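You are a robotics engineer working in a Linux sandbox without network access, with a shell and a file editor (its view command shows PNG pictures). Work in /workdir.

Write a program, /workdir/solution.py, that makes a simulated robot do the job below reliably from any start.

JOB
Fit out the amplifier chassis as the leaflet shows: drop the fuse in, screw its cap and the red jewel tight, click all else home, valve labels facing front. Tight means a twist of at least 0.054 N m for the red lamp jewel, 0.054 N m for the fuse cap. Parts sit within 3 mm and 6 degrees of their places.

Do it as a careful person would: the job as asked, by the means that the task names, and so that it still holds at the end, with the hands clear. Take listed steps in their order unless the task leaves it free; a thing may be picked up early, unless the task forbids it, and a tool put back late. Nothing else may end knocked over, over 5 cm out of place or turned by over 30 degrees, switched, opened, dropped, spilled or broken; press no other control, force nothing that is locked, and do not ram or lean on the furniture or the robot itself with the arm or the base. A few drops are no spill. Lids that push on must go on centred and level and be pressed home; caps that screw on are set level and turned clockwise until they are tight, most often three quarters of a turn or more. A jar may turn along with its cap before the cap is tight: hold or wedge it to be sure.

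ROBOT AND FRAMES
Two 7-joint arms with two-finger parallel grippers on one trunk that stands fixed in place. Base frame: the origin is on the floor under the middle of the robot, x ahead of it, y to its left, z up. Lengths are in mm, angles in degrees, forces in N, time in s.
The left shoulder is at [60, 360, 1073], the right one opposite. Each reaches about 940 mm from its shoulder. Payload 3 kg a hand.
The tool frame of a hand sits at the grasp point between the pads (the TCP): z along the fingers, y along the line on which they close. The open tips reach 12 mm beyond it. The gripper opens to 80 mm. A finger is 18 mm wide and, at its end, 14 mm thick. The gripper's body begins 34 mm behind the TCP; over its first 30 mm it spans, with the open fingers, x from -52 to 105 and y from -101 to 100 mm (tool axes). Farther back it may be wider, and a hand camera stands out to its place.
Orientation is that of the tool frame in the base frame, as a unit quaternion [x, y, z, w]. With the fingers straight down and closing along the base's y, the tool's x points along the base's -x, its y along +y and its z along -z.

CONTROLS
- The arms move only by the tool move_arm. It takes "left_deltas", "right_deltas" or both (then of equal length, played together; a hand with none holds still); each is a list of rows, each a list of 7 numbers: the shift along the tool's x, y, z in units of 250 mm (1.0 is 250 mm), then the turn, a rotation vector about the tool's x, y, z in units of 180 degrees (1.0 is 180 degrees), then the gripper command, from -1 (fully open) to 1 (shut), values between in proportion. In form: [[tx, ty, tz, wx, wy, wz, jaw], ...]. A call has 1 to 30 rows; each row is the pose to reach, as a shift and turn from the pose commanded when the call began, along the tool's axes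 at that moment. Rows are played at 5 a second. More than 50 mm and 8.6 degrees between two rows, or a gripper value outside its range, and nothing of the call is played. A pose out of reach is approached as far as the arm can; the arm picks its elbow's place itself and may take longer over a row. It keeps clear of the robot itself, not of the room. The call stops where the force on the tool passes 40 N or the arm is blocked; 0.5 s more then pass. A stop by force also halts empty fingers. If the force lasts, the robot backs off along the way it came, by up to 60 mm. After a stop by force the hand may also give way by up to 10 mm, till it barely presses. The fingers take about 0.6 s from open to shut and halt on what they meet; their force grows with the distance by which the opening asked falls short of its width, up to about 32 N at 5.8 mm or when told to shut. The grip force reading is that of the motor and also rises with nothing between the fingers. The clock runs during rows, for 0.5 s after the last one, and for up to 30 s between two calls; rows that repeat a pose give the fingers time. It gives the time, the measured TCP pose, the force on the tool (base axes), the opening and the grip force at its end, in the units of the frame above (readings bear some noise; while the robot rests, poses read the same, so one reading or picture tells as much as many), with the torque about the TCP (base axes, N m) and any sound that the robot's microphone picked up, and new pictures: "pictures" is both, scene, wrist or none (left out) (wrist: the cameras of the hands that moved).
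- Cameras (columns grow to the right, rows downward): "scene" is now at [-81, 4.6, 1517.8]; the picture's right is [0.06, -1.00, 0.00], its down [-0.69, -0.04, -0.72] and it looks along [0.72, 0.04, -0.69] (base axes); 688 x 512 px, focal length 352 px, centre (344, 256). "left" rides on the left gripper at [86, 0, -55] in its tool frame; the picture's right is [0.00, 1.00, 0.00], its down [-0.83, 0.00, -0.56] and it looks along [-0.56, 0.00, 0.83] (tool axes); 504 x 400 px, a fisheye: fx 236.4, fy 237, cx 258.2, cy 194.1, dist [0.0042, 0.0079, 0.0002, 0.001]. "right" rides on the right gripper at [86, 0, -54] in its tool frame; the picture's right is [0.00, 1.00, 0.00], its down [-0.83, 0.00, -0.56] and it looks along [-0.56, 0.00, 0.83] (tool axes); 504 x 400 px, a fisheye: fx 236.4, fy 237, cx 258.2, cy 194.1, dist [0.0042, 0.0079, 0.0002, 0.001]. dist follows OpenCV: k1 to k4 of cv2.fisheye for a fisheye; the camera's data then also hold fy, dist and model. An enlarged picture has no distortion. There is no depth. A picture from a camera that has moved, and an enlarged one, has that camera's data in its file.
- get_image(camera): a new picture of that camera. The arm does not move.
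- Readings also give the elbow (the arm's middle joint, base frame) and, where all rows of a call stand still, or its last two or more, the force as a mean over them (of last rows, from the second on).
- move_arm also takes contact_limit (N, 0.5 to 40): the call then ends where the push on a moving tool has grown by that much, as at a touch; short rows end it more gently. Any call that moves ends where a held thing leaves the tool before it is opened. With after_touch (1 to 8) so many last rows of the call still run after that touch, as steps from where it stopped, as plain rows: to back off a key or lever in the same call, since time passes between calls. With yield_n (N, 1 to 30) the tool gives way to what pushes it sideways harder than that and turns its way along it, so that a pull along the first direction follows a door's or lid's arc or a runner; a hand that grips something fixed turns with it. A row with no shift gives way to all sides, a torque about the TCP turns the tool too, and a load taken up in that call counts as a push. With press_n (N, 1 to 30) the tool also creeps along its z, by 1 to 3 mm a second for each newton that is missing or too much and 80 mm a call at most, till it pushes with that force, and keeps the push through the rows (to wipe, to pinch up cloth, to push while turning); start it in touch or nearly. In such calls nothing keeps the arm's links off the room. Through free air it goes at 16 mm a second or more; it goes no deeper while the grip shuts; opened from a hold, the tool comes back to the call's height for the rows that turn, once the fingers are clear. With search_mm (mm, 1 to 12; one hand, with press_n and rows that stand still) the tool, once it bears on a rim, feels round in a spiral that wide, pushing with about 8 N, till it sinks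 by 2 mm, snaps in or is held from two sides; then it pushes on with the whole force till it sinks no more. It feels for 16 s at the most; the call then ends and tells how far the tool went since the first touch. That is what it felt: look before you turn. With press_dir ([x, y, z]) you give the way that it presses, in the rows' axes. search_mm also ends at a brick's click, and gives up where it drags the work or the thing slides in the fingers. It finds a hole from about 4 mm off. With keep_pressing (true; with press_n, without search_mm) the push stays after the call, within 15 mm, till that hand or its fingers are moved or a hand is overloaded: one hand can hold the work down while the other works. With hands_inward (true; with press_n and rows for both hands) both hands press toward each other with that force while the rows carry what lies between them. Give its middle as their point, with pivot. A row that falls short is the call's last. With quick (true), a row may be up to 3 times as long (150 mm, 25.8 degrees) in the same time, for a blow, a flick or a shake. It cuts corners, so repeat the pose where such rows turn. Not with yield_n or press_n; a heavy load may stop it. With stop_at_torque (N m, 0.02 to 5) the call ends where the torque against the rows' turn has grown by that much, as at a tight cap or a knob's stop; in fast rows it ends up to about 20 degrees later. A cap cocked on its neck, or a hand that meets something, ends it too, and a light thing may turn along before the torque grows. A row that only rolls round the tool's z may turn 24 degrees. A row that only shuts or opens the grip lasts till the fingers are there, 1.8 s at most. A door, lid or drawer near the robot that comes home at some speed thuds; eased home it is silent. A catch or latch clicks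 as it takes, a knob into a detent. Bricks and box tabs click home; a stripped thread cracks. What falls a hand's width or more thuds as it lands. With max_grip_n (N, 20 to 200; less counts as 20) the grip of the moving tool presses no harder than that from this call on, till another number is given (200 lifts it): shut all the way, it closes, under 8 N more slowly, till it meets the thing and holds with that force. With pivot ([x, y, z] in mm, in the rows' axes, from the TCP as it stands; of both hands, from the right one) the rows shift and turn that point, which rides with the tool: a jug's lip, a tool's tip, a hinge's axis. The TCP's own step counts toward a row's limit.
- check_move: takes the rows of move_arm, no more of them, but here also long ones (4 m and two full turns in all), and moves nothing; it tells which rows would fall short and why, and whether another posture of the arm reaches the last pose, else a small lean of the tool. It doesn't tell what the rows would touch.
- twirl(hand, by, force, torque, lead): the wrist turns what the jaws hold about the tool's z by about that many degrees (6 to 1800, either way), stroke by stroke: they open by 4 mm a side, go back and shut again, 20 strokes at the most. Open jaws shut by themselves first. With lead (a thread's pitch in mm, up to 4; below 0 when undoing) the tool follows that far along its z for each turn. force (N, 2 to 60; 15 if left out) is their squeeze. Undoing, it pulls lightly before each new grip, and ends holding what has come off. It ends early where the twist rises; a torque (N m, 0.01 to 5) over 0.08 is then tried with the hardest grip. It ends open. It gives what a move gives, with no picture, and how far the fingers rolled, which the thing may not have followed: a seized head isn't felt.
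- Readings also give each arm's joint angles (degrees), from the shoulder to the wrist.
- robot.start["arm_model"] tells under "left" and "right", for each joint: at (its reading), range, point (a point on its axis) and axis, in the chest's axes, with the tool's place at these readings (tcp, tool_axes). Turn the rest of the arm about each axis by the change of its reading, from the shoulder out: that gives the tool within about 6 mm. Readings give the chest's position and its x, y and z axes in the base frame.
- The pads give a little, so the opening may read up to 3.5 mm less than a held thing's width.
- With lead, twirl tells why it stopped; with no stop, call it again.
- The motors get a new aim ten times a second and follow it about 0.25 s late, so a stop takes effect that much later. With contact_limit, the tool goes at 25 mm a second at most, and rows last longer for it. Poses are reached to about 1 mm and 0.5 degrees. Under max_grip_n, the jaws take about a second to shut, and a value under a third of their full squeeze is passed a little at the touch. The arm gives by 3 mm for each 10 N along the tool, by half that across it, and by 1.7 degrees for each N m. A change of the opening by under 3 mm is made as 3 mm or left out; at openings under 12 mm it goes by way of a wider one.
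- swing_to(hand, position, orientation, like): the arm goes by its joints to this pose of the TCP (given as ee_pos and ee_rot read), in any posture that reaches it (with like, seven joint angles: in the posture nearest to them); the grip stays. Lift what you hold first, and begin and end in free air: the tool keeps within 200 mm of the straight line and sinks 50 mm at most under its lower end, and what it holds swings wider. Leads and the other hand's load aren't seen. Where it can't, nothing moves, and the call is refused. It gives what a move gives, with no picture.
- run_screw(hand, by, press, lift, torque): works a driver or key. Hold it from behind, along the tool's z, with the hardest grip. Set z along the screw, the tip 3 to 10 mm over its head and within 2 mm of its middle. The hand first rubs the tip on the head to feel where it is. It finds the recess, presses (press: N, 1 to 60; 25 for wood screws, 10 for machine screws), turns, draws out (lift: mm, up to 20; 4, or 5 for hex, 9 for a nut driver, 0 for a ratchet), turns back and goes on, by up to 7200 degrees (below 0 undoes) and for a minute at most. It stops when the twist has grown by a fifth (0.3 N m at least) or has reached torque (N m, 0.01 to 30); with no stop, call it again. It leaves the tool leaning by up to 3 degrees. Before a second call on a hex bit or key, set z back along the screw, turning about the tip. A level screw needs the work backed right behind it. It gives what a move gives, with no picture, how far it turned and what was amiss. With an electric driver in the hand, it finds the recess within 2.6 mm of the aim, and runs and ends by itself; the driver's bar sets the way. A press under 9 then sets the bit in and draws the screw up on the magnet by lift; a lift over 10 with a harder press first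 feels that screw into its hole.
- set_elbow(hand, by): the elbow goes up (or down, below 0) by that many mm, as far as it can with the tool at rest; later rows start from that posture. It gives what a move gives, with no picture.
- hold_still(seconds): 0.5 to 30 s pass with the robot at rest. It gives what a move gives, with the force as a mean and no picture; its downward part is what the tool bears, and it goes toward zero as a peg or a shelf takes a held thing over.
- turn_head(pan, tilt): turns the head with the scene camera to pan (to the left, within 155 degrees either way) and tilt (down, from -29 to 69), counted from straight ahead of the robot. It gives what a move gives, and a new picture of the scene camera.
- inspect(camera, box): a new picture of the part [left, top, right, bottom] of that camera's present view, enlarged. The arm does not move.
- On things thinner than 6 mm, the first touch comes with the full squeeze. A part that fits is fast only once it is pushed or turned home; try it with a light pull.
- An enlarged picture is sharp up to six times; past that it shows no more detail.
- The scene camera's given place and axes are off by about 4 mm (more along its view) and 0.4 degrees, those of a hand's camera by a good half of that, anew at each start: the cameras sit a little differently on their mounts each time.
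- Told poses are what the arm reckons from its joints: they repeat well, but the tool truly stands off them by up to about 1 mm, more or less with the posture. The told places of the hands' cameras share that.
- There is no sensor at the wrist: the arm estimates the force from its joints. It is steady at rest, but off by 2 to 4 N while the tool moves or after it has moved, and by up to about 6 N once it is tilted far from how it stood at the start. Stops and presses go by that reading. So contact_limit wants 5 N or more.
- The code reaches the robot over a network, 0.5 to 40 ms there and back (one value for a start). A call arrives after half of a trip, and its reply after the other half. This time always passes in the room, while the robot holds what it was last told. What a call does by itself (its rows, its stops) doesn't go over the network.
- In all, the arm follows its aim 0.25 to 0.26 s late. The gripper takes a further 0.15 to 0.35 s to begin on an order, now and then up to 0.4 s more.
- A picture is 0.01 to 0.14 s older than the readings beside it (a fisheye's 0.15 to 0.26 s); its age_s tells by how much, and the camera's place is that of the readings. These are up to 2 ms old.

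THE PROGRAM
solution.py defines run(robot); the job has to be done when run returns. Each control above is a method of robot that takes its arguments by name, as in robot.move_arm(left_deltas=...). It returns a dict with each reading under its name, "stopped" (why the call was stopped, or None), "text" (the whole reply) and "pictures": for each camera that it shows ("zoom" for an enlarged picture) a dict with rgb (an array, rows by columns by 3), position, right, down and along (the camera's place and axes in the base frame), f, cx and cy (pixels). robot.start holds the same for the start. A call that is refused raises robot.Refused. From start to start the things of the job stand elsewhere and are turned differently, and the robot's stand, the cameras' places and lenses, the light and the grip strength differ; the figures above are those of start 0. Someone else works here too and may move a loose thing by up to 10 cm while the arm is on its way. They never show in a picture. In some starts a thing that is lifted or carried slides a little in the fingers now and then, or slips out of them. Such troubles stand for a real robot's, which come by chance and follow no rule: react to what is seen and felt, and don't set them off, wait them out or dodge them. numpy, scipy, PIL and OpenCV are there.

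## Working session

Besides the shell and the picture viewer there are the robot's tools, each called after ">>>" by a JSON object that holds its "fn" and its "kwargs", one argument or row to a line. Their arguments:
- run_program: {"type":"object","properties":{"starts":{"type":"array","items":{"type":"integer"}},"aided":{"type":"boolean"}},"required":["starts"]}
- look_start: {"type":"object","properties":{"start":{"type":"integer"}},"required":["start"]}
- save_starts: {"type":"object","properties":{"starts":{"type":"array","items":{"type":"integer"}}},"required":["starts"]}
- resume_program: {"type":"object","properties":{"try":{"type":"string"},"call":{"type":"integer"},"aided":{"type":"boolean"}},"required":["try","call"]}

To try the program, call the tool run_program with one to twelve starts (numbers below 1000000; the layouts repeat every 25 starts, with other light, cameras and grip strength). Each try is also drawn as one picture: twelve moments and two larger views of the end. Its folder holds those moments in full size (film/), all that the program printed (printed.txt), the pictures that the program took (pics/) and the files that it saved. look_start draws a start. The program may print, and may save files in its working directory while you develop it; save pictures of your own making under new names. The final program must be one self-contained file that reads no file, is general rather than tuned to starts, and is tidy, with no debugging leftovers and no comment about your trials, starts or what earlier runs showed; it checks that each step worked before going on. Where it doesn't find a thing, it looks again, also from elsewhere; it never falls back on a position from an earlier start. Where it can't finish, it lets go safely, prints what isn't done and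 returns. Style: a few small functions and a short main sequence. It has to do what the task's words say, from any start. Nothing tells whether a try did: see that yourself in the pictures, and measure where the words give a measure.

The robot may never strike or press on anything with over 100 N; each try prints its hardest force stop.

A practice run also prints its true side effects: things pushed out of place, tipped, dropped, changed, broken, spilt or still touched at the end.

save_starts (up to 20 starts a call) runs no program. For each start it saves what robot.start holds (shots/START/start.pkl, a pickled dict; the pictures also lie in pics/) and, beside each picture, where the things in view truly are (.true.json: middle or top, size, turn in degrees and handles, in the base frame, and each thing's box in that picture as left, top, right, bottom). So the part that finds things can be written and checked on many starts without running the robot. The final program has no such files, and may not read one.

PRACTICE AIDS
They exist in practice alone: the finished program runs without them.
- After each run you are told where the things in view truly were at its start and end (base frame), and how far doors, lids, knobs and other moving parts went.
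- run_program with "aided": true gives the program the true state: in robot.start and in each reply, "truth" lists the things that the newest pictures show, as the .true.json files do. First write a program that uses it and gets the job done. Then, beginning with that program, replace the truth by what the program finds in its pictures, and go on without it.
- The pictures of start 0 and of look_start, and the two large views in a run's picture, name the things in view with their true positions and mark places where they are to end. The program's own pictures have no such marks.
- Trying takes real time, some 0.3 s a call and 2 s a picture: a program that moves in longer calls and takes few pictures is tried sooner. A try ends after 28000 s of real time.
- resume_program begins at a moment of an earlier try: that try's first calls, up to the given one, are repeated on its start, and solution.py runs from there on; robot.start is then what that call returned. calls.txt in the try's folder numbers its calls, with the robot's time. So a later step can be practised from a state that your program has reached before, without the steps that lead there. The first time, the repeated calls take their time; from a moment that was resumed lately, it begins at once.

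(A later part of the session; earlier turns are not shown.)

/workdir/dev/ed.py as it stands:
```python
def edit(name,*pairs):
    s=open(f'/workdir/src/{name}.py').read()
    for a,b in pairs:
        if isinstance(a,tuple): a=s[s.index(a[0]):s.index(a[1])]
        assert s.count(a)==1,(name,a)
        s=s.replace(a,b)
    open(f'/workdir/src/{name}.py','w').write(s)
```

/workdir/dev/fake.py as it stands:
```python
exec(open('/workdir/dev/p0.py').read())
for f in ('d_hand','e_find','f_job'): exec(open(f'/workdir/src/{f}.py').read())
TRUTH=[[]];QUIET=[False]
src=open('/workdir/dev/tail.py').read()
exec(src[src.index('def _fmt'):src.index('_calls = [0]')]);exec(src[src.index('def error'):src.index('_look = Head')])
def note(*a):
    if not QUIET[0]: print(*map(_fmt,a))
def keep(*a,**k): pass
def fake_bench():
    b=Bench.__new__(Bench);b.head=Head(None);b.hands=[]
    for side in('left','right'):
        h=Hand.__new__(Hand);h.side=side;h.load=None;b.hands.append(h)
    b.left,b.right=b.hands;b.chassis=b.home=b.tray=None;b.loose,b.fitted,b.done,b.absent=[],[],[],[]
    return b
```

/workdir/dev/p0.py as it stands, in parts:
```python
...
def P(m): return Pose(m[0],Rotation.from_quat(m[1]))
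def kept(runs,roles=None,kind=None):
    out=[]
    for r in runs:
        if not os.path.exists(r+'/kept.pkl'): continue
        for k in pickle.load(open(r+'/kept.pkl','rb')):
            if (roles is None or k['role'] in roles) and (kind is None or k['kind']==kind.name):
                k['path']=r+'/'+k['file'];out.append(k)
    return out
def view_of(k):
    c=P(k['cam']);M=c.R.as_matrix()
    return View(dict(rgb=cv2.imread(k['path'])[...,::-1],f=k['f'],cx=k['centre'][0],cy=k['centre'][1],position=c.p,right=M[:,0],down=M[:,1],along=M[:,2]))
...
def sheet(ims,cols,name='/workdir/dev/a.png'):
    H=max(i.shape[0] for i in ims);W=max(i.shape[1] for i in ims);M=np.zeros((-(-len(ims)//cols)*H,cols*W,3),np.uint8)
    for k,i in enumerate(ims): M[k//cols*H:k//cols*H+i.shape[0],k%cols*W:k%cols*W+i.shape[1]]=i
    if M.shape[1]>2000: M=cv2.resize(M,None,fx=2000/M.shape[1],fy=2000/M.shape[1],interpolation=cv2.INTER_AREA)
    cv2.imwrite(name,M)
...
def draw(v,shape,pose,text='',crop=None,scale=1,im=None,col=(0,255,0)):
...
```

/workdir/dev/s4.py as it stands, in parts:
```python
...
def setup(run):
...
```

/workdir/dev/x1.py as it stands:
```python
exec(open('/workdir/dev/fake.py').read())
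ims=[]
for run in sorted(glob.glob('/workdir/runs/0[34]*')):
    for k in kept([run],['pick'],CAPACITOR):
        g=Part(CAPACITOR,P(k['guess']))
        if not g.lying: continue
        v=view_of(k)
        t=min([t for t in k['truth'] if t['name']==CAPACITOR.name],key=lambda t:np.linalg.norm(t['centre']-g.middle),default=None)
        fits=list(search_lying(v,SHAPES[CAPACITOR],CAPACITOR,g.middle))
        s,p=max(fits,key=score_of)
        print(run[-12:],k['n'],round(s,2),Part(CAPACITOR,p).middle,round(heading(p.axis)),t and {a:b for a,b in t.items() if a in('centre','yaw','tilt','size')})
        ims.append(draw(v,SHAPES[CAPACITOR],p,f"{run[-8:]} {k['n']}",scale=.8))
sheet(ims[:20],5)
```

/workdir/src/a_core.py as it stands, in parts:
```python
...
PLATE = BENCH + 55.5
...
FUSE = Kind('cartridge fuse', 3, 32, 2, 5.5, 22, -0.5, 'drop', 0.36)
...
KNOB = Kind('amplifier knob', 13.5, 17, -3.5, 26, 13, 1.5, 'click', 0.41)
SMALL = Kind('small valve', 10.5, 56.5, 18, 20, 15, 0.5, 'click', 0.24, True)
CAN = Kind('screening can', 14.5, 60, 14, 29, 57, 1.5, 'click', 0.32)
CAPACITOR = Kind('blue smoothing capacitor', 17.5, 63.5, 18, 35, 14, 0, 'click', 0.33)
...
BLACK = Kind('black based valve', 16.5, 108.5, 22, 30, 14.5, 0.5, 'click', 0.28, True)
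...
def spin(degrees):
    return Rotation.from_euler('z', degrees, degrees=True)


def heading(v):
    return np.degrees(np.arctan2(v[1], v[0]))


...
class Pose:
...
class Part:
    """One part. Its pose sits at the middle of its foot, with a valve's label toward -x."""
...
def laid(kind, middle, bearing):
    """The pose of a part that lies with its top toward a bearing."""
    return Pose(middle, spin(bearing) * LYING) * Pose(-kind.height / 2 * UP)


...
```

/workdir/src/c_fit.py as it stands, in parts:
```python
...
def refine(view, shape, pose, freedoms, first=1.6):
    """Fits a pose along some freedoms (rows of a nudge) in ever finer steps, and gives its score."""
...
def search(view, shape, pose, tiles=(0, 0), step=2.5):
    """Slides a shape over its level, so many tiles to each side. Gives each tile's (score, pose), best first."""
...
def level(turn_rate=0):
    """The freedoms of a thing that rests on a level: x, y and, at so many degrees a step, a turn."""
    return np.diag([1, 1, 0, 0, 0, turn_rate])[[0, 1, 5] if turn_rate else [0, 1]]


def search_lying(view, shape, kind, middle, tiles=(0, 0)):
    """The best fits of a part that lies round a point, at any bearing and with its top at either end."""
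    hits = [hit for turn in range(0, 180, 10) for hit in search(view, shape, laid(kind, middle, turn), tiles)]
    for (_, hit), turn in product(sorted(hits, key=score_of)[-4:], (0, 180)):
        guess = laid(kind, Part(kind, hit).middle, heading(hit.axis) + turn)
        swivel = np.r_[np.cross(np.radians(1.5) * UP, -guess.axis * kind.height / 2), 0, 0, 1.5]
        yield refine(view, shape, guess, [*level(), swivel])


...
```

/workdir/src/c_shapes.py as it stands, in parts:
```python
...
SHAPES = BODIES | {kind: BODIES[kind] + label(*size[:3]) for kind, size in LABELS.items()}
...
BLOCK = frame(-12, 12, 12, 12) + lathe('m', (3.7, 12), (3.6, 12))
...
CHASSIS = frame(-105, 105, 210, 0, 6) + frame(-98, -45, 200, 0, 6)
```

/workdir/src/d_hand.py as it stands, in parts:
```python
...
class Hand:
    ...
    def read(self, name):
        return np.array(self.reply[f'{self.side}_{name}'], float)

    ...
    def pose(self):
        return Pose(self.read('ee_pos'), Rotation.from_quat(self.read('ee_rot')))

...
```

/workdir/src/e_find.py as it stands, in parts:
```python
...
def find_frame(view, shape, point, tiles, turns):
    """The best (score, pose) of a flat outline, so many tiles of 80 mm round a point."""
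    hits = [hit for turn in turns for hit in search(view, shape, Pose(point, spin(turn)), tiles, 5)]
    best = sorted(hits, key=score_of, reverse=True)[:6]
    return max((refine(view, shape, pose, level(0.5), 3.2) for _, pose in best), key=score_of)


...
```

View /workdir/dev/a.png

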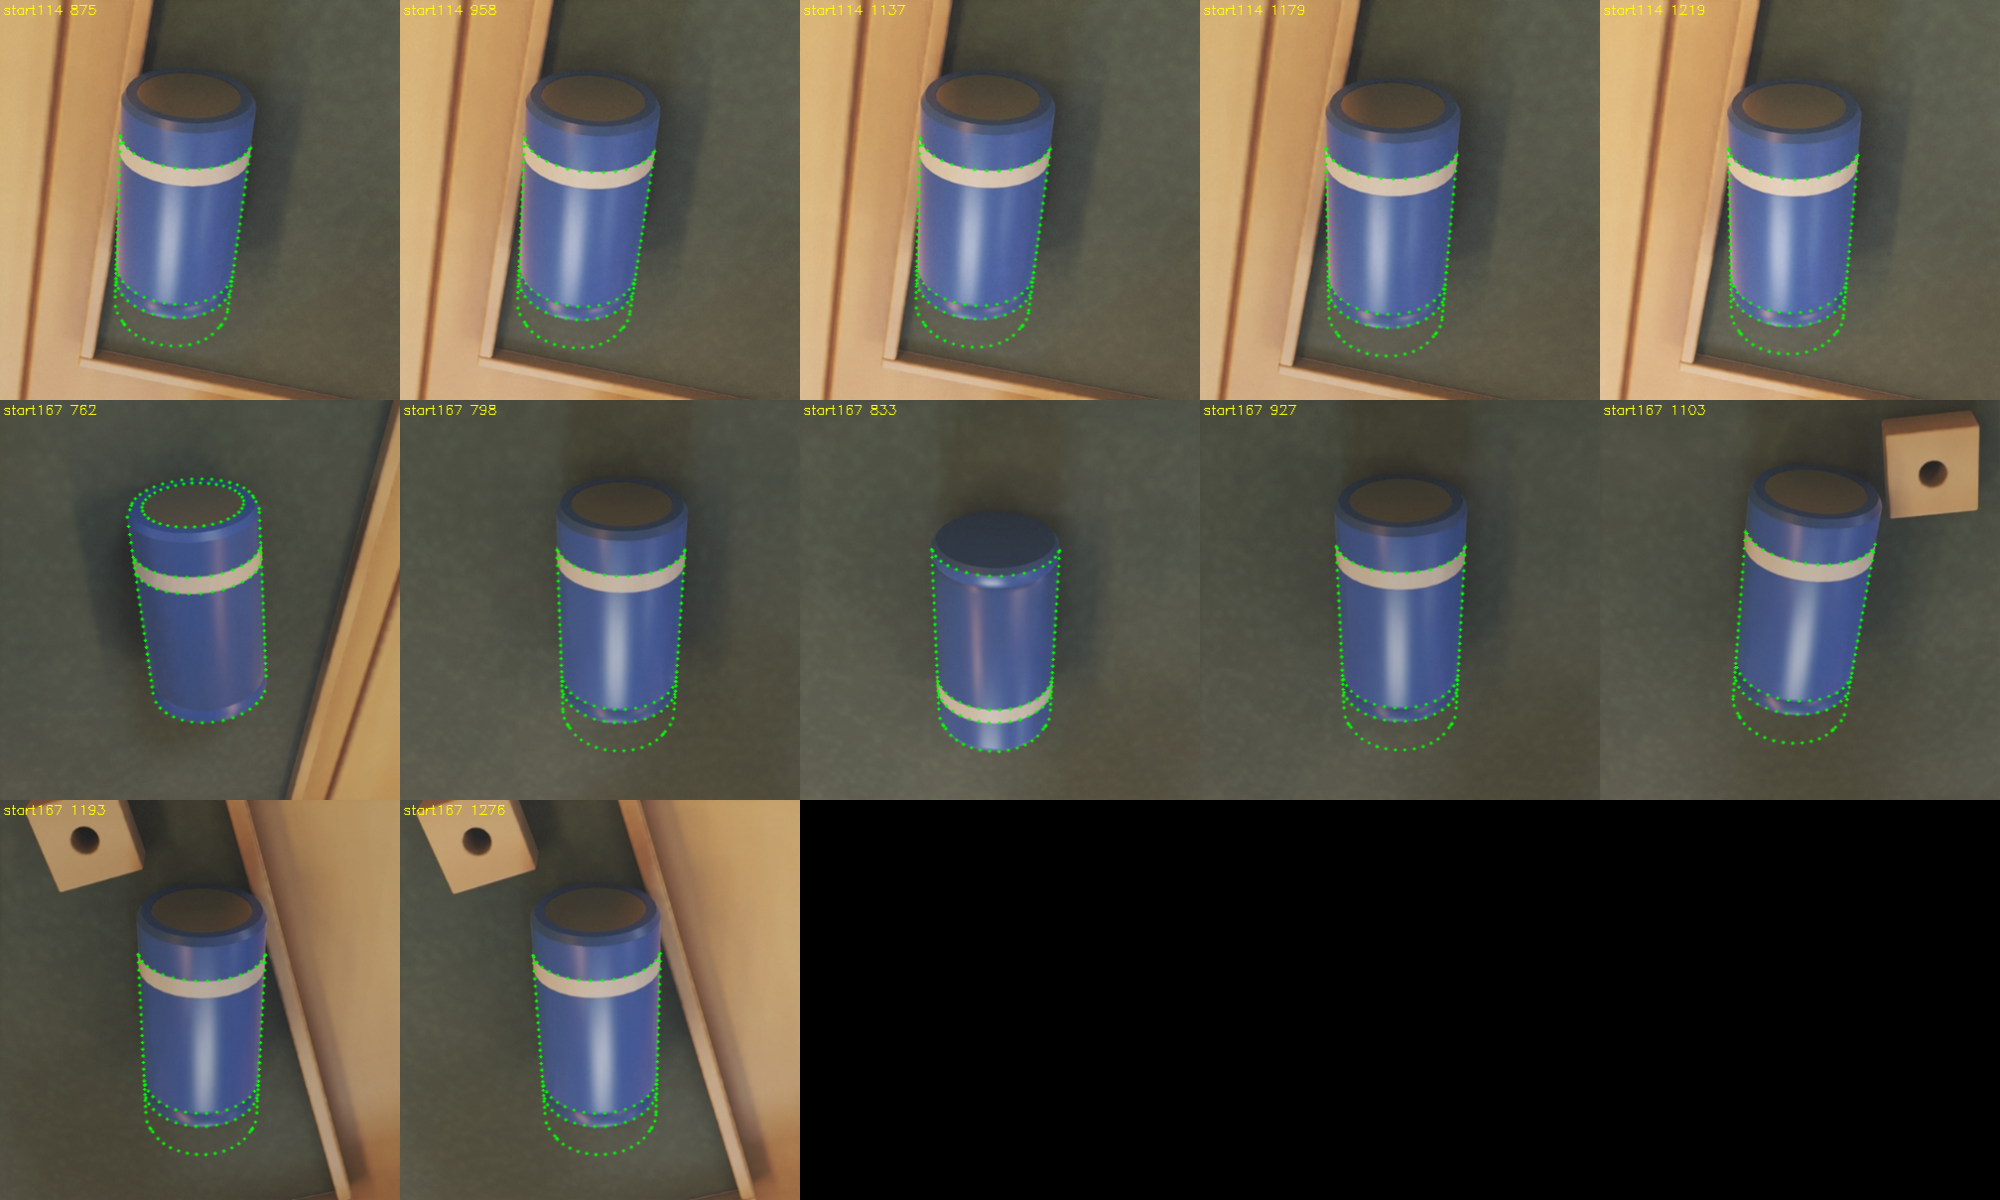

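```bash
cd /workdir && export OMP_NUM_THREADS=1 && cp -r src old/src_v7 && python3 - <<'EOF'
exec(open('dev/ed.py').read())
edit('c_fit',("""        guess = laid(kind, Part(kind, hit).middle, heading(hit.axis) + turn)
""","""        guess = search(view, shape, laid(kind, Part(kind, hit).middle, heading(hit.axis) + turn))[0][1]
"""))
EOF
python3 dev/x1.py; grep -n "" runs/046_start120/notes.txt | cut -c1-200 | head -90
```

```text
046_start114 875 0.67 [ 854.7 -166.7  763.5] -83 {'centre': [856.0, -167.0, 763.0], 'size': [35.0, 35.0, 63.0], 'yaw': -173.0, 'tilt': 90}
046_start114 958 0.68 [ 853.2 -166.8  763.5] -83 {'centre': [854.0, -167.0, 764.0], 'size': [35.0, 35.0, 63.0], 'yaw': -173.0, 'tilt': 90}
046_start114 1137 0.68 [ 854.7 -166.8  763.5] -83 {'centre': [856.0, -167.0, 763.0], 'size': [35.0, 35.0, 63.0], 'yaw': -173.0, 'tilt': 90}
046_start114 1179 0.68 [ 853.  -167.6  763.5] -79 {'centre': [854.0, -167.0, 763.0], 'size': [35.0, 35.0, 63.0], 'yaw': -170.0, 'tilt': 90}
046_start114 1219 0.7 [ 852.6 -167.3  763.5] -79 {'centre': [853.0, -167.0, 764.0], 'size': [35.0, 35.0, 63.0], 'yaw': -170.0, 'tilt': 90}
046_start167 762 0.74 [ 875.5 -159.7  763.5] 103 {'centre': [876.0, -160.0, 764.0], 'size': [35.0, 35.0, 63.0], 'yaw': -167.0, 'tilt': 90}
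046_start167 798 0.68 [ 819.  -190.2  763.5] -90 {'centre': [819.0, -191.0, 764.0], 'size': [35.0, 35.0, 63.0], 'yaw': 180.0, 'tilt': 90}
046_start167 833 0.7 [ 826.5 -198.9  763.5] 90 {'centre': [826.0, -200.0, 764.0], 'size': [35.0, 35.0, 63.0], 'yaw': 0.0, 'tilt': 90}
046_start167 927 0.67 [ 825.3 -209.5  763.5] -90 {'centre': [825.0, -210.0, 764.0], 'size': [35.0, 35.0, 63.0], 'yaw': -180.0, 'tilt': 90}
046_start167 1103 0.67 [ 775.3 -207.5  763.5] -102 {'centre': [775.0, -208.0, 764.0], 'size': [35.0, 35.0, 63.0], 'yaw': 168.0, 'tilt': 90}
046_start167 1193 0.64 [ 721.7 -182.5  763.5] -106 {'centre': [722.0, -183.0, 763.0], 'size': [35.0, 35.0, 63.0], 'yaw': 164.0, 'tilt': 90}
046_start167 1276 0.68 [ 722.1 -182.6  763.5] -106 {'centre': [722.0, -183.0, 763.0], 'size': [35.0, 35.0, 63.0], 'yaw': 164.0, 'tilt': 90}
1:#8 unwound left [-32.1 -15.8 0.5 134.6 0 61.2 -31.6] [449.5 600.1 1080.1][116.6 179.7 116.6]
2:#11 scene chassis 0.58 [924.6 176.6 795.5] 0.00 [926.3 178.9 795.5]
3:#17 chassis [916.5 168.6 795.5] -0.39
4:#26 pulled (-72 68) 44.01 [25.6 -5.8 -2.7]
5:#31 chassis [880.8 172.6 795.5] 4.94
6:#39 pulled (-68 -168) 45 [17.4 12.9 0.4]
7:#46 chassis [861.1 168.2 795.5] -0.02
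8:#54 pulled (-72 68) 40.69 [23.1 -3.5 -1]
9:#61 chassis [827.1 172.1 795.5] 5.15
10:#71 pulled (-68 -168) 45 [20.1 11.6 0.8]
11:#78 chassis [808.6 168 795.5] 0.22
12:#86 pulled (-72 68) 38.50 [23.4 -4.9 -2.2]
13:#93 chassis [778.1 171.8 795.5] 4.96
14:#103 pulled (-68 -168) 45 [19.1 11.8 -0.2]
15:#108 chassis [759.9 167.6 795.5] 0.02
16:#117 pulled (-72 68) 24.86 [23.1 -6.1 -0.9]
17:#123 chassis [741.3 170.7 795.5] 3.15
18:#131 calibrated left 3 [3.1 0 1.3 -0.1 -0 -0 2.6 0.9 -0] [743.8 171.7 795.5] 3.14
19:#136 unwound left [-31.9 -15.8 0.2 134.5 0.1 61.2 -31.4] [450.2 599.9 1080.4][0.2 179.9 -0.2]
20:#149 calibrated right 3 [-1.3 -0.1 -0.9 0.1 -0 -0.1 0.7 -0.4 0.2] [744.5 171.3 795.5] 3.29
21:#155 unwound right [-5.7 -27.9 -0.1 145.3 -0.1 62.5 -5.9] [450.1 -400.2 1080.3][-44.9 179.8 -45.1]
22:#157 scene chassis 0.66 [737.4 175.6 795.5] 3.60 [738.5 177.1 795.5]
23:#166 tray 0.47 [793.5 -167.5 752] -1.60
24:#174    found screening can 2.02 [803 -235.9 746] 0.00 False (err [3 -9.9 0] 0 0.00)
25:#174    found screening can 2.00 [806.8 -106.1 746] 0.00 False (err [2.8 -8.1 0] 0 0.00)
26:#174    found cartridge fuse 1.90 [718 -233.4 746] 0.00 False None
27:#174    found screening can 1.89 [804.9 -171.1 746] 0.00 False (err [2.9 -9.1 0] 0 0.00)
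28:#174    found blue smoothing capacitor 1.77 [872 -213.6 746] 0.00 False (err [4 -9.6 0.8] 0 0.00)
29:#174    found blue smoothing capacitor 1.77 [874.3 -132.2 746] 0.00 False (err [4.3 -8.2 0.8] 0 0.00)
30:#174    found small valve 1.77 [734.2 517.3 748] -5.71 False (err [1.2 2.3 0.2] 0 -0.71)
31:#174    found fuse cap 1.71 [754.1 -199.7 746] 0.00 False (err [1.1 -9.7 0] 0 0.00)
32:#174    found small valve 1.69 [739.8 580.7 748] -4.76 False (err [1.8 3.7 0.2] 0 0.24)
33:#174    found small valve 1.68 [728.9 454.4 748] -4.76 False (err [0.9 1.4 0.2] 0 0.24)
34:#174    found amplifier knob 1.65 [756.4 -147.1 746] 0.00 False (err [1.4 -9.1 0.5] 0 0.00)
35:#174    found amplifier knob 1.58 [711.8 -99.4 746] 0.00 False (err [0.8 -8.4 0.5] 0 0.00)
36:#174    found black based valve 1.55 [822.7 510.7 748] -7.88 False (err [4.7 2.7 0.2] 0 -2.88)
37:#174    found black based valve 1.50 [828 573.9 748] -7.88 False (err [5 4.9 0.2] 0 -2.88)
38:#174    found rectifier valve 1.39 [816.2 447 748] -7.73 False (err [4.2 1 0.5] 0 -2.73)
39:#174    found red lamp jewel 1.31 [707 -172.1 746] 0.00 False (err [1 -9.1 -0.2] 0 0.00)
40:#174 survey 16 ()
41:#174 plan cartridge fuse 2.00 right 0 0 0
42:#177 located cartridge fuse 0.24 [-6 0.8 0] 0.00 (err [-5 -9.5 0] 0 0.00)
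43:#177 TROUBLE the cartridge fuse is not where it was [449.6 600.2 1080.2] [717.8 -233.3 828.2]
44:#187 scene chassis 0.66 [743.8 171 795.5] 3.60 [744.7 172.3 795.5]
45:#196 tray 0.47 [793.3 -167.3 752] -1.60
46:#204    found screening can 2.06 [803 -235.9 746] 0.00 False (err [3 -9.9 0] 0 0.00)
47:#204    found screening can 1.97 [806.8 -105.9 746] 0.00 False (err [2.8 -7.9 0] 0 0.00)
48:#204    found screening can 1.95 [804.9 -170.9 746] 0.00 False (err [2.9 -8.9 0] 0 0.00)
49:#204    found cartridge fuse 1.90 [717.8 -233.4 746] 0.00 False None
50:#204    found blue smoothing capacitor 1.81 [871.8 -213.4 746] 0.00 False (err [3.8 -9.4 0.8] 0 0.00)
51:#204    found small valve 1.80 [734 517.3 748] -5.71 False (err [1 2.3 0.2] 0 -0.71)
52:#204    found blue smoothing capacitor 1.77 [874.3 -132.2 746] 0.00 False (err [4.3 -8.2 0.8] 0 0.00)
53:#204    found small valve 1.74 [728.7 454.4 748] -4.76 False (err [0.7 1.4 0.2] 0 0.24)
54:#204    found small valve 1.65 [739.8 580.7 748] -5.71 False (err [1.8 3.7 0.2] 0 -0.71)
55:#204    found fuse cap 1.63 [753.9 -199.6 746] 0.00 False (err [0.9 -9.6 0] 0 0.00)
56:#204    found amplifier knob 1.62 [756.3 -147.1 746] 0.00 False (err [1.3 -9.1 0.5] 0 0.00)
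57:#204    found amplifier knob 1.56 [711.6 -99.2 746] 0.00 False (err [0.6 -8.2 0.5] 0 0.00)
58:#204    found black based valve 1.54 [822.5 510.8 748] -7.88 False (err [4.5 2.8 0.2] 0 -2.88)
59:#204    found black based valve 1.51 [827.8 573.9 748] -8.48 False (err [4.8 4.9 0.2] 0 -3.48)
60:#204    found red lamp jewel 1.36 [706.8 -172.1 746] 0.00 False (err [0.8 -9.1 -0.2] 0 0.00)
61:#204    found rectifier valve 1.36 [815.6 447 748] -7.27 False (err [3.6 1 0.5] 0 -2.27)
62:#204 survey 16 ()
63:#204 plan cartridge fuse 2.00 right 0 0 0
64:#209 located cartridge fuse 0.24 [-6.2 0.8 0] 0.00 (err [-5.4 -9.5 0] 0 0.00)
65:#209 TROUBLE the cartridge fuse is not where it was [449.8 600.2 1080.4] [718.6 -232.8 827.5]
66:#217 scene chassis 0.66 [743.8 171.2 795.5] 3.60 [744.7 172.7 795.5]
67:#227 tray 0.47 [793.3 -167.3 752] -1.60
68:#235    found screening can 2.03 [803 -236.1 746] 0.00 False (err [3 -10.1 0] 0 0.00)
69:#235    found screening can 1.97 [807 -106.1 746] 0.00 False (err [3 -8.1 0] 0 0.00)
70:#235    found screening can 1.94 [804.9 -171.1 746] 0.00 False (err [2.9 -9.1 0] 0 0.00)
71:#235    found cartridge fuse 1.92 [717.8 -233.6 746] 0.00 False None
72:#235    found blue smoothing capacitor 1.81 [871.8 -213.6 746] 0.00 False (err [3.8 -9.6 0.8] 0 0.00)
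73:#235    found small valve 1.79 [734 517.3 748] -4.76 False (err [1 2.3 0.2] 0 0.24)
74:#235    found blue smoothing capacitor 1.76 [874.3 -132.4 746] 0.00 False (err [4.3 -8.4 0.8] 0 0.00)
75:#235    found small valve 1.73 [728.7 454.2 748] -5.71 False (err [0.7 1.2 0.2] 0 -0.71)
76:#235    found small valve 1.65 [739.6 580.5 748] -5.71 False (err [1.6 3.5 0.2] 0 -0.71)
77:#235    found amplifier knob 1.62 [756.1 -147.1 746] 0.00 False (err [1.1 -9.1 0.5] 0 0.00)
78:#235    found fuse cap 1.61 [753.7 -199.9 746] 0.00 False (err [0.7 -9.9 0] 0 0.00)
79:#235    found amplifier knob 1.55 [711.8 -99.4 746] 0.00 False (err [0.8 -8.4 0.5] 0 0.00)
80:#235    found black based valve 1.55 [822.4 510.6 748] -7.88 False (err [4.4 2.6 0.2] 0 -2.88)
81:#235    found black based valve 1.49 [827.8 573.7 748] -8.48 False (err [4.8 4.7 0.2] 0 -3.48)
82:#235    found rectifier valve 1.36 [815.6 447 748] -6.82 False (err [3.6 1 0.5] 0 -1.82)
83:#235    found red lamp jewel 1.33 [706.8 -172.3 746] 0.00 False (err [0.8 -9.3 -0.2] 0 0.00)
84:#235 survey 16 ()
85:#235 plan cartridge fuse 2.00 right 0 0 0
86:#240 located cartridge fuse 0.20 [-5.9 16.1 0] 0.00 (err [-5 5.5 0] 0 0.00)
87:#240 TROUBLE the cartridge fuse is not where it was [450.2 599.5 1080.3] [717.4 -233.3 828.4]
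88:#250 scene chassis 0.65 [743.8 171 795.5] 3.60 [744.7 172.5 795.5]
89:#259 tray 0.47 [793.5 -167.3 752] -1.60
90:#267    found screening can 2.02 [803 -235.9 746] 0.00 False (err [3 -9.9 0] 0 0.00)
```

```bash
cd /workdir && export OMP_NUM_THREADS=1 && cat > dev/x2.py <<'EOF'
exec(open('/workdir/dev/fake.py').read())
ims=[]
for k in kept(['/workdir/runs/046_start120'],['pick'],FUSE):
    v=view_of(k); g=P(k['guess'])
    t=[t for t in k['truth'] if t['name']==FUSE.name]
    tp=Pose([*t[0]['centre'][:2],746])
    for shape in (SHAPES[FUSE],SHAPES[FUSE]+BLOCK):
        s,p=refine(v,shape,tp,level()); h=search(v,shape,g)[0]; s2,p2=refine(v,shape,h[1],level())
        print(k['n'],'true',round(s,2),p.p-tp.p,'search',round(h[0],2),round(s2,2),p2.p-tp.p)
    im=draw(v,SHAPES[FUSE],tp,str(k['n'])); ims.append(draw(v,SHAPES[FUSE],search(v,SHAPES[FUSE],g)[0][1],im=im,col=(0,0,255)))
sheet(ims,3)
EOF
python3 dev/x2.py; grep -n "TROUBLE\|plan\|located" runs/046_start120/notes.txt | cut -c1-200 | sed -n 7,80p
```

```text
177 true 0.51 [ 1.  -0.4  0. ] search 0.25 0.24 [-5.  -9.5  0. ]
177 true 0.52 [ 0.8 -0.4  0. ] search 0.25 0.52 [ 1.  -0.3  0. ]
209 true 0.49 [ 0.6 -0.4  0. ] search 0.24 0.24 [-5.4 -9.5  0. ]
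209 true 0.55 [ 0.4 -0.4  0. ] search 0.27 0.54 [ 0.4 -0.3  0. ]
240 true 0.49 [ 0.6 -0.4  0. ] search 0.26 0.2 [-5.   5.5  0. ]
240 true 0.55 [ 0.4 -0.4  0. ] search 0.32 0.55 [ 0.6 -0.3  0. ]
85:#235 plan cartridge fuse 2.00 right 0 0 0
86:#240 located cartridge fuse 0.20 [-5.9 16.1 0] 0.00 (err [-5 5.5 0] 0 0.00)
87:#240 TROUBLE the cartridge fuse is not where it was [450.2 599.5 1080.3] [717.4 -233.3 828.4]
106:#309 plan red lamp jewel 0.00 right 0 0 0
108:#319 located red lamp jewel 0.40 [-0.5 9.3 0] 0.00 (err [0.4 0.1 -0.2] 0 0.00)
128:#393 plan amplifier knob 27.61 left 8 -16 0
130:#407 located amplifier knob 0.64 [-0.4 8.4 0] 0.00 (err [0.4 -0 0.5] 0 0.00)
138:#426 plan stage amplifier knob 29.09 right 8 0 0
139:#436 located amplifier knob 0.70 [-1.1 8.8 0] 0.00 (err [0.2 -0.3 0.5] 0 0.00)
142:#454 plan amplifier knob 2.96 left 0 0 0
143:#463 located amplifier knob 0.57 [-1.2 0 0] 0.00 (err [0.2 0.9 1] 0 0.00)
151:#485 plan small valve 0.00 left 0 0 0
152:#487 located small valve 0.53 [-0.9 -1.7 0] 0.00 (err [-0.2 -0.4 0.2] 0 0.24)
161:#510 plan small valve 0.00 left 0 0 0
162:#516 located small valve 0.51 [-2 -2.6 0] 0.50 (err [-0.8 -0.3 0.2] 0 -0.21)
171:#537 plan small valve 0.00 left 0 0 0
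172:#543 located small valve 0.54 [-1.8 -3.6 0] 1.00 (err [0 -0.1 0.2] 0 0.29)
181:#566 plan stage screening can 4.80 right 0 48 0
182:#576 located screening can 0.48 [-3.2 8.5 0] 0.00 (err [-0.1 0.4 0] 0 0.00)
185:#595 plan screening can 0.00 left 0 0 0
187:#606 located screening can 0.47 [-1.2 -0.2 0] 0.00 (err [-0.8 -0.4 0.5] 0 0.00)
195:#624 plan stage screening can 0.00 right 0 0 0
197:#635 located screening can 0.41 [-3.2 9 0] 0.00 (err [-0.3 0 0] 0 0.00)
200:#653 plan screening can 0.00 left 0 0 0
201:#664 located screening can 0.48 [0.6 0.2 0] 0.00 (err [-0.9 0.1 0.5] 0 0.00)
209:#686 plan stage screening can 0.00 right 0 0 0
210:#695 located screening can 0.44 [-2.2 10.2 0] 0.00 (err [0.7 0.3 0] 0 0.00)
213:#712 plan screening can 0.00 left 0 0 0
214:#723 located screening can 0.47 [-1.4 -0.2 0] 0.00 (err [-0.9 -0.4 0.5] 0 0.00)
222:#746 plan blue smoothing capacitor 50.85 right 24 -16 0
224:#756 located blue smoothing capacitor 0.71 [-3.8 8.3 0] 0.00 (err [0.5 0.1 0.8] 0 0.00)
225:#758 TROUBLE something is in the way of the right hand [450.2 599.9 1079.9] [872.2 -125.6 801.9]
235:#827 plan blue smoothing capacitor 50.03 right 24 -16 0
236:#836 located blue smoothing capacitor 0.68 [-3.9 8.8 0] 0.00 (err [0.3 0.3 0.8] 0 0.00)
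237:#838 TROUBLE something is in the way of the right hand [450.6 599.2 1079.4] [871.8 -124.9 802.5]
247:#908 plan blue smoothing capacitor 50.31 right 24 -16 0
249:#919 located blue smoothing capacitor 0.70 [-4.4 8.4 0] 0.00 (err [0.1 0.1 0.8] 0 0.00)
250:#921 TROUBLE something is in the way of the right hand [450.2 599.4 1080] [871.2 -124.7 806.3]
260:#990 plan blue smoothing capacitor 49.65 right 24 -16 0
262:#1000 located blue smoothing capacitor 0.71 [-3.8 8.3 0] 0.00 (err [0.5 -0.1 0.8] 0 0.00)
263:#1002 TROUBLE something is in the way of the right hand [450.6 600.2 1080.3] [870.7 -124.7 806.7]
273:#1070 plan blue smoothing capacitor 49.93 right 24 -16 0
275:#1081 located blue smoothing capacitor 0.69 [-4.5 8.5 0] 0.00 (err [0.1 0.1 0.8] 0 0.00)
276:#1083 TROUBLE something is in the way of the right hand [450.1 600.1 1080] [871.9 -125.6 799.6]
286:#1157 plan blue smoothing capacitor 49.60 right 24 -16 0
288:#1168 located blue smoothing capacitor 0.73 [-3.8 8.5 0] 0.00 (err [0.5 0.1 0.8] 0 0.00)
289:#1170 TROUBLE something is in the way of the right hand [450.2 600.4 1080.4] [871.7 -125.1 800.8]
299:#1242 plan rectifier valve 16.00 left 8 0 0
300:#1244 located rectifier valve 0.34 [-3.1 -0.8 0] 2.25 (err [1 0.2 0.5] 0 -0.02)
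309:#1268 plan black based valve 9.60 left 0 -48 -48
310:#1275 located black based valve 0.35 [-5.8 -2.8 0] 2.75 (err [-0.9 -0.1 0.2] 0 -0.13)
319:#1300 plan black based valve 16.00 left 8 0 0
320:#1305 located black based valve 0.41 [-5.4 -4 0] 3.00 (err [-0.2 0.7 0.2] 0 -0.48)
329:#1328 TROUBLE no cartridge fuse is to be seen [802.3 257.2 930.6] [449.8 -398.9 1080.2]
336:#1394 TROUBLE no cartridge fuse is to be seen [829.2 589.1 1016] [450.7 -399.8 1080.4]
344:#1461 TROUBLE no cartridge fuse is to be seen [829.6 589.4 1015.7] [449.9 -400.2 1079.7]
352:#1529 plan blue smoothing capacitor 49.60 right 24 -16 0
354:#1540 located blue smoothing capacitor 0.66 [-4.1 8.8 0] 0.00 (err [0.1 0.3 0.8] 0 0.00)
355:#1542 TROUBLE something is in the way of the right hand [450.5 599.7 1080] [871.5 -124.8 801.1]
362:#1610 plan blue smoothing capacitor 49.60 right 24 -16 0
364:#1621 located blue smoothing capacitor 0.70 [-4.4 8.2 0] 0.00 (err [0.1 0.1 0.8] 0 0.00)
365:#1623 TROUBLE something is in the way of the right hand [450.2 600.2 1080.2] [871.2 -124.6 804.6]
372:#1692 plan blue smoothing capacitor 49.60 right 24 -16 0
374:#1703 located blue smoothing capacitor 0.71 [-4.6 8.3 0] 0.00 (err [0.3 0.3 0.8] 0 0.00)
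376:#1708 TROUBLE the right hand falls short of its goal [450.1 599.7 1079.8] [872.8 -126.1 795.1]
383:#1779 plan blue smoothing capacitor 48.00 right 24 0 0
384:#1790 located blue smoothing capacitor 0.64 [-4.3 8.3 0] 0.00 (err [-0.1 -0.1 0.8] 0 0.00)
```

View /workdir/dev/a.png

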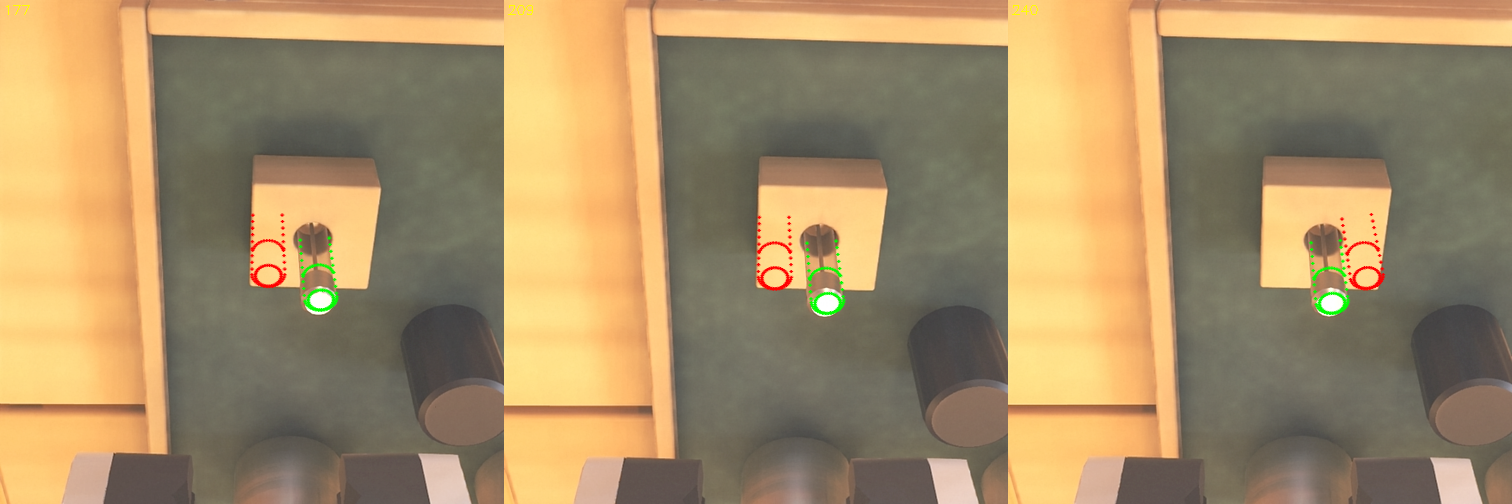

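```bash
cd /workdir && export OMP_NUM_THREADS=1 && cat > dev/x3.py <<'EOF'
exec(open('/workdir/dev/s4.py').read().split("if __name__")[0])
QUIET[0]=True
for run in sorted(glob.glob('/workdir/runs/046_start*')):
    b=setup(run); K=kept([run],['cell'])
    i=[j for j,k in enumerate(K) if tuple(k['size'])==(180,260,0)][1]
    v=view_of(K[i]); guess=K[i]['centre3']
    s,p=find_frame(v,CHASSIS,guess,(1,1),(-4,0,4))
    ray=(p.p-v.pose.p)/(p.p-v.pose.p)[2]
    s2,p2=refine(v,CHASSIS,p,[*level(.3),np.r_[ray*2,0,0,0]],1.6)
    cells=[k for k in K[i+1:i+10] if tuple(k['size'])==(125,165,110)]
    out=[]
    for e in (p.p-b.chassis.p,p2.p-b.chassis.p):
        errs=[]
        for k in cells:
            w=view_of(k); w.pose=Pose(v.pose.p-e,w.pose.R)
            for t in k['truth']:
                if t['name'] in KINDS and t['name'] in(CAN.name,CAPACITOR.name,KNOB.name,BLACK.name,SMALL.name) and (abs(np.array(t['centre'][:2])-k['centre3'][:2])<(100,140)).all():
                    kind=KINDS[t['name']]; tp=Pose([*t['centre'][:2],t['foot_top_z'][0]],spin(t['yaw']+90 if kind.valve else 0))
                    sc,q=refine(w,SHAPES[kind],search(w,SHAPES[kind],tp)[0][1],level())
                    if sc>kind.least: errs.append([*(q.p-tp.p)[:2],kind.valve])
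        errs=np.array(errs); out.append(f"tray {errs[errs[:,2]==0,:2].mean(0)} rack {errs[errs[:,2]==1,:2].mean(0)} max {np.hypot(*errs[:,:2].T).max():.1f}")
    print(run[-8:],f'{s:.2f} {s2:.2f} dz {p2.p[2]-PLATE:.1f}',' | '.join(out),flush=True)
EOF
time python3 dev/x3.py
```

```text
start103 0.66 0.67 dz 1.6 tray [ 1.6 -1. ] rack [1.1 2.5] max 3.6 | tray [ 1.7 -0.4] rack [1.2 1.6] max 2.6
start106 0.66 0.76 dz 6.8 tray [-1.9 -1.3] rack [5.6 7.6] max 12.4 | tray [-2.4 -0. ] rack [4.9 2.2] max 7.0
start109 0.67 0.68 dz -1.2 tray [ 3.2 -0.9] rack [-1.7  0.8] max 3.9 | tray [ 3.3 -1.5] rack [-1.6  1.3] max 4.5
start112 0.57 0.67 dz -6.4 tray [ 1.8 -0.1] rack [-0.7 -3.2] max 4.7 | tray [ 2.  -1.3] rack [-0.6  1.5] max 3.5
start114 0.70 0.73 dz 3.2 tray [ 0.3 -1.8] rack [2.1 4.3] max 6.7 | tray [-0.3  0.1] rack [1.1 3.1] max 4.6
start118 0.66 0.71 dz -4.4 tray [-0.7  0.6] rack [1.6 0.8] max 2.6 | tray [-0.3 -2.3] rack [2.3 2. ] max 3.8
start120 0.66 0.71 dz 5.6 tray [ 3.4 -8.7] rack [3.4 3.5] max 10.4 | tray [ 2.2 -4.2] rack [2.3 2.7] max 5.9
start121 0.66 0.70 dz -4.0 tray [3.2 0.2] rack [-2.9  0.7] max 3.8 | tray [ 3.8 -2.1] rack [-2.3  2.2] max 5.4
start123 0.67 0.69 dz -1.6 tray [ 2.9 -0.4] rack [-0.1  1. ] max 3.4 | tray [ 3.3 -1.1] rack [0.3 1.8] max 3.9
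start124 0.73 0.74 dz 1.2 tray [ 2.4 -1.4] rack [0.9 1.2] max 3.7 | tray [ 2.1 -0.9] rack [0.7 0.7] max 3.1
start142 0.74 0.76 dz -2.0 tray [0.7 0.2] rack [1.7 1.5] max 2.8 | tray [ 1.1 -0.9] rack [2.  2.2] max 3.8
start167 0.62 0.66 dz -2.8 tray [2.8 0.1] rack [-0.7 -0.2] max 3.2 | tray [ 3.3 -1.1] rack [-0.3  1.2] max 4.1
real	0m17.574s
user	0m16.602s
sys	0m0.521s
```

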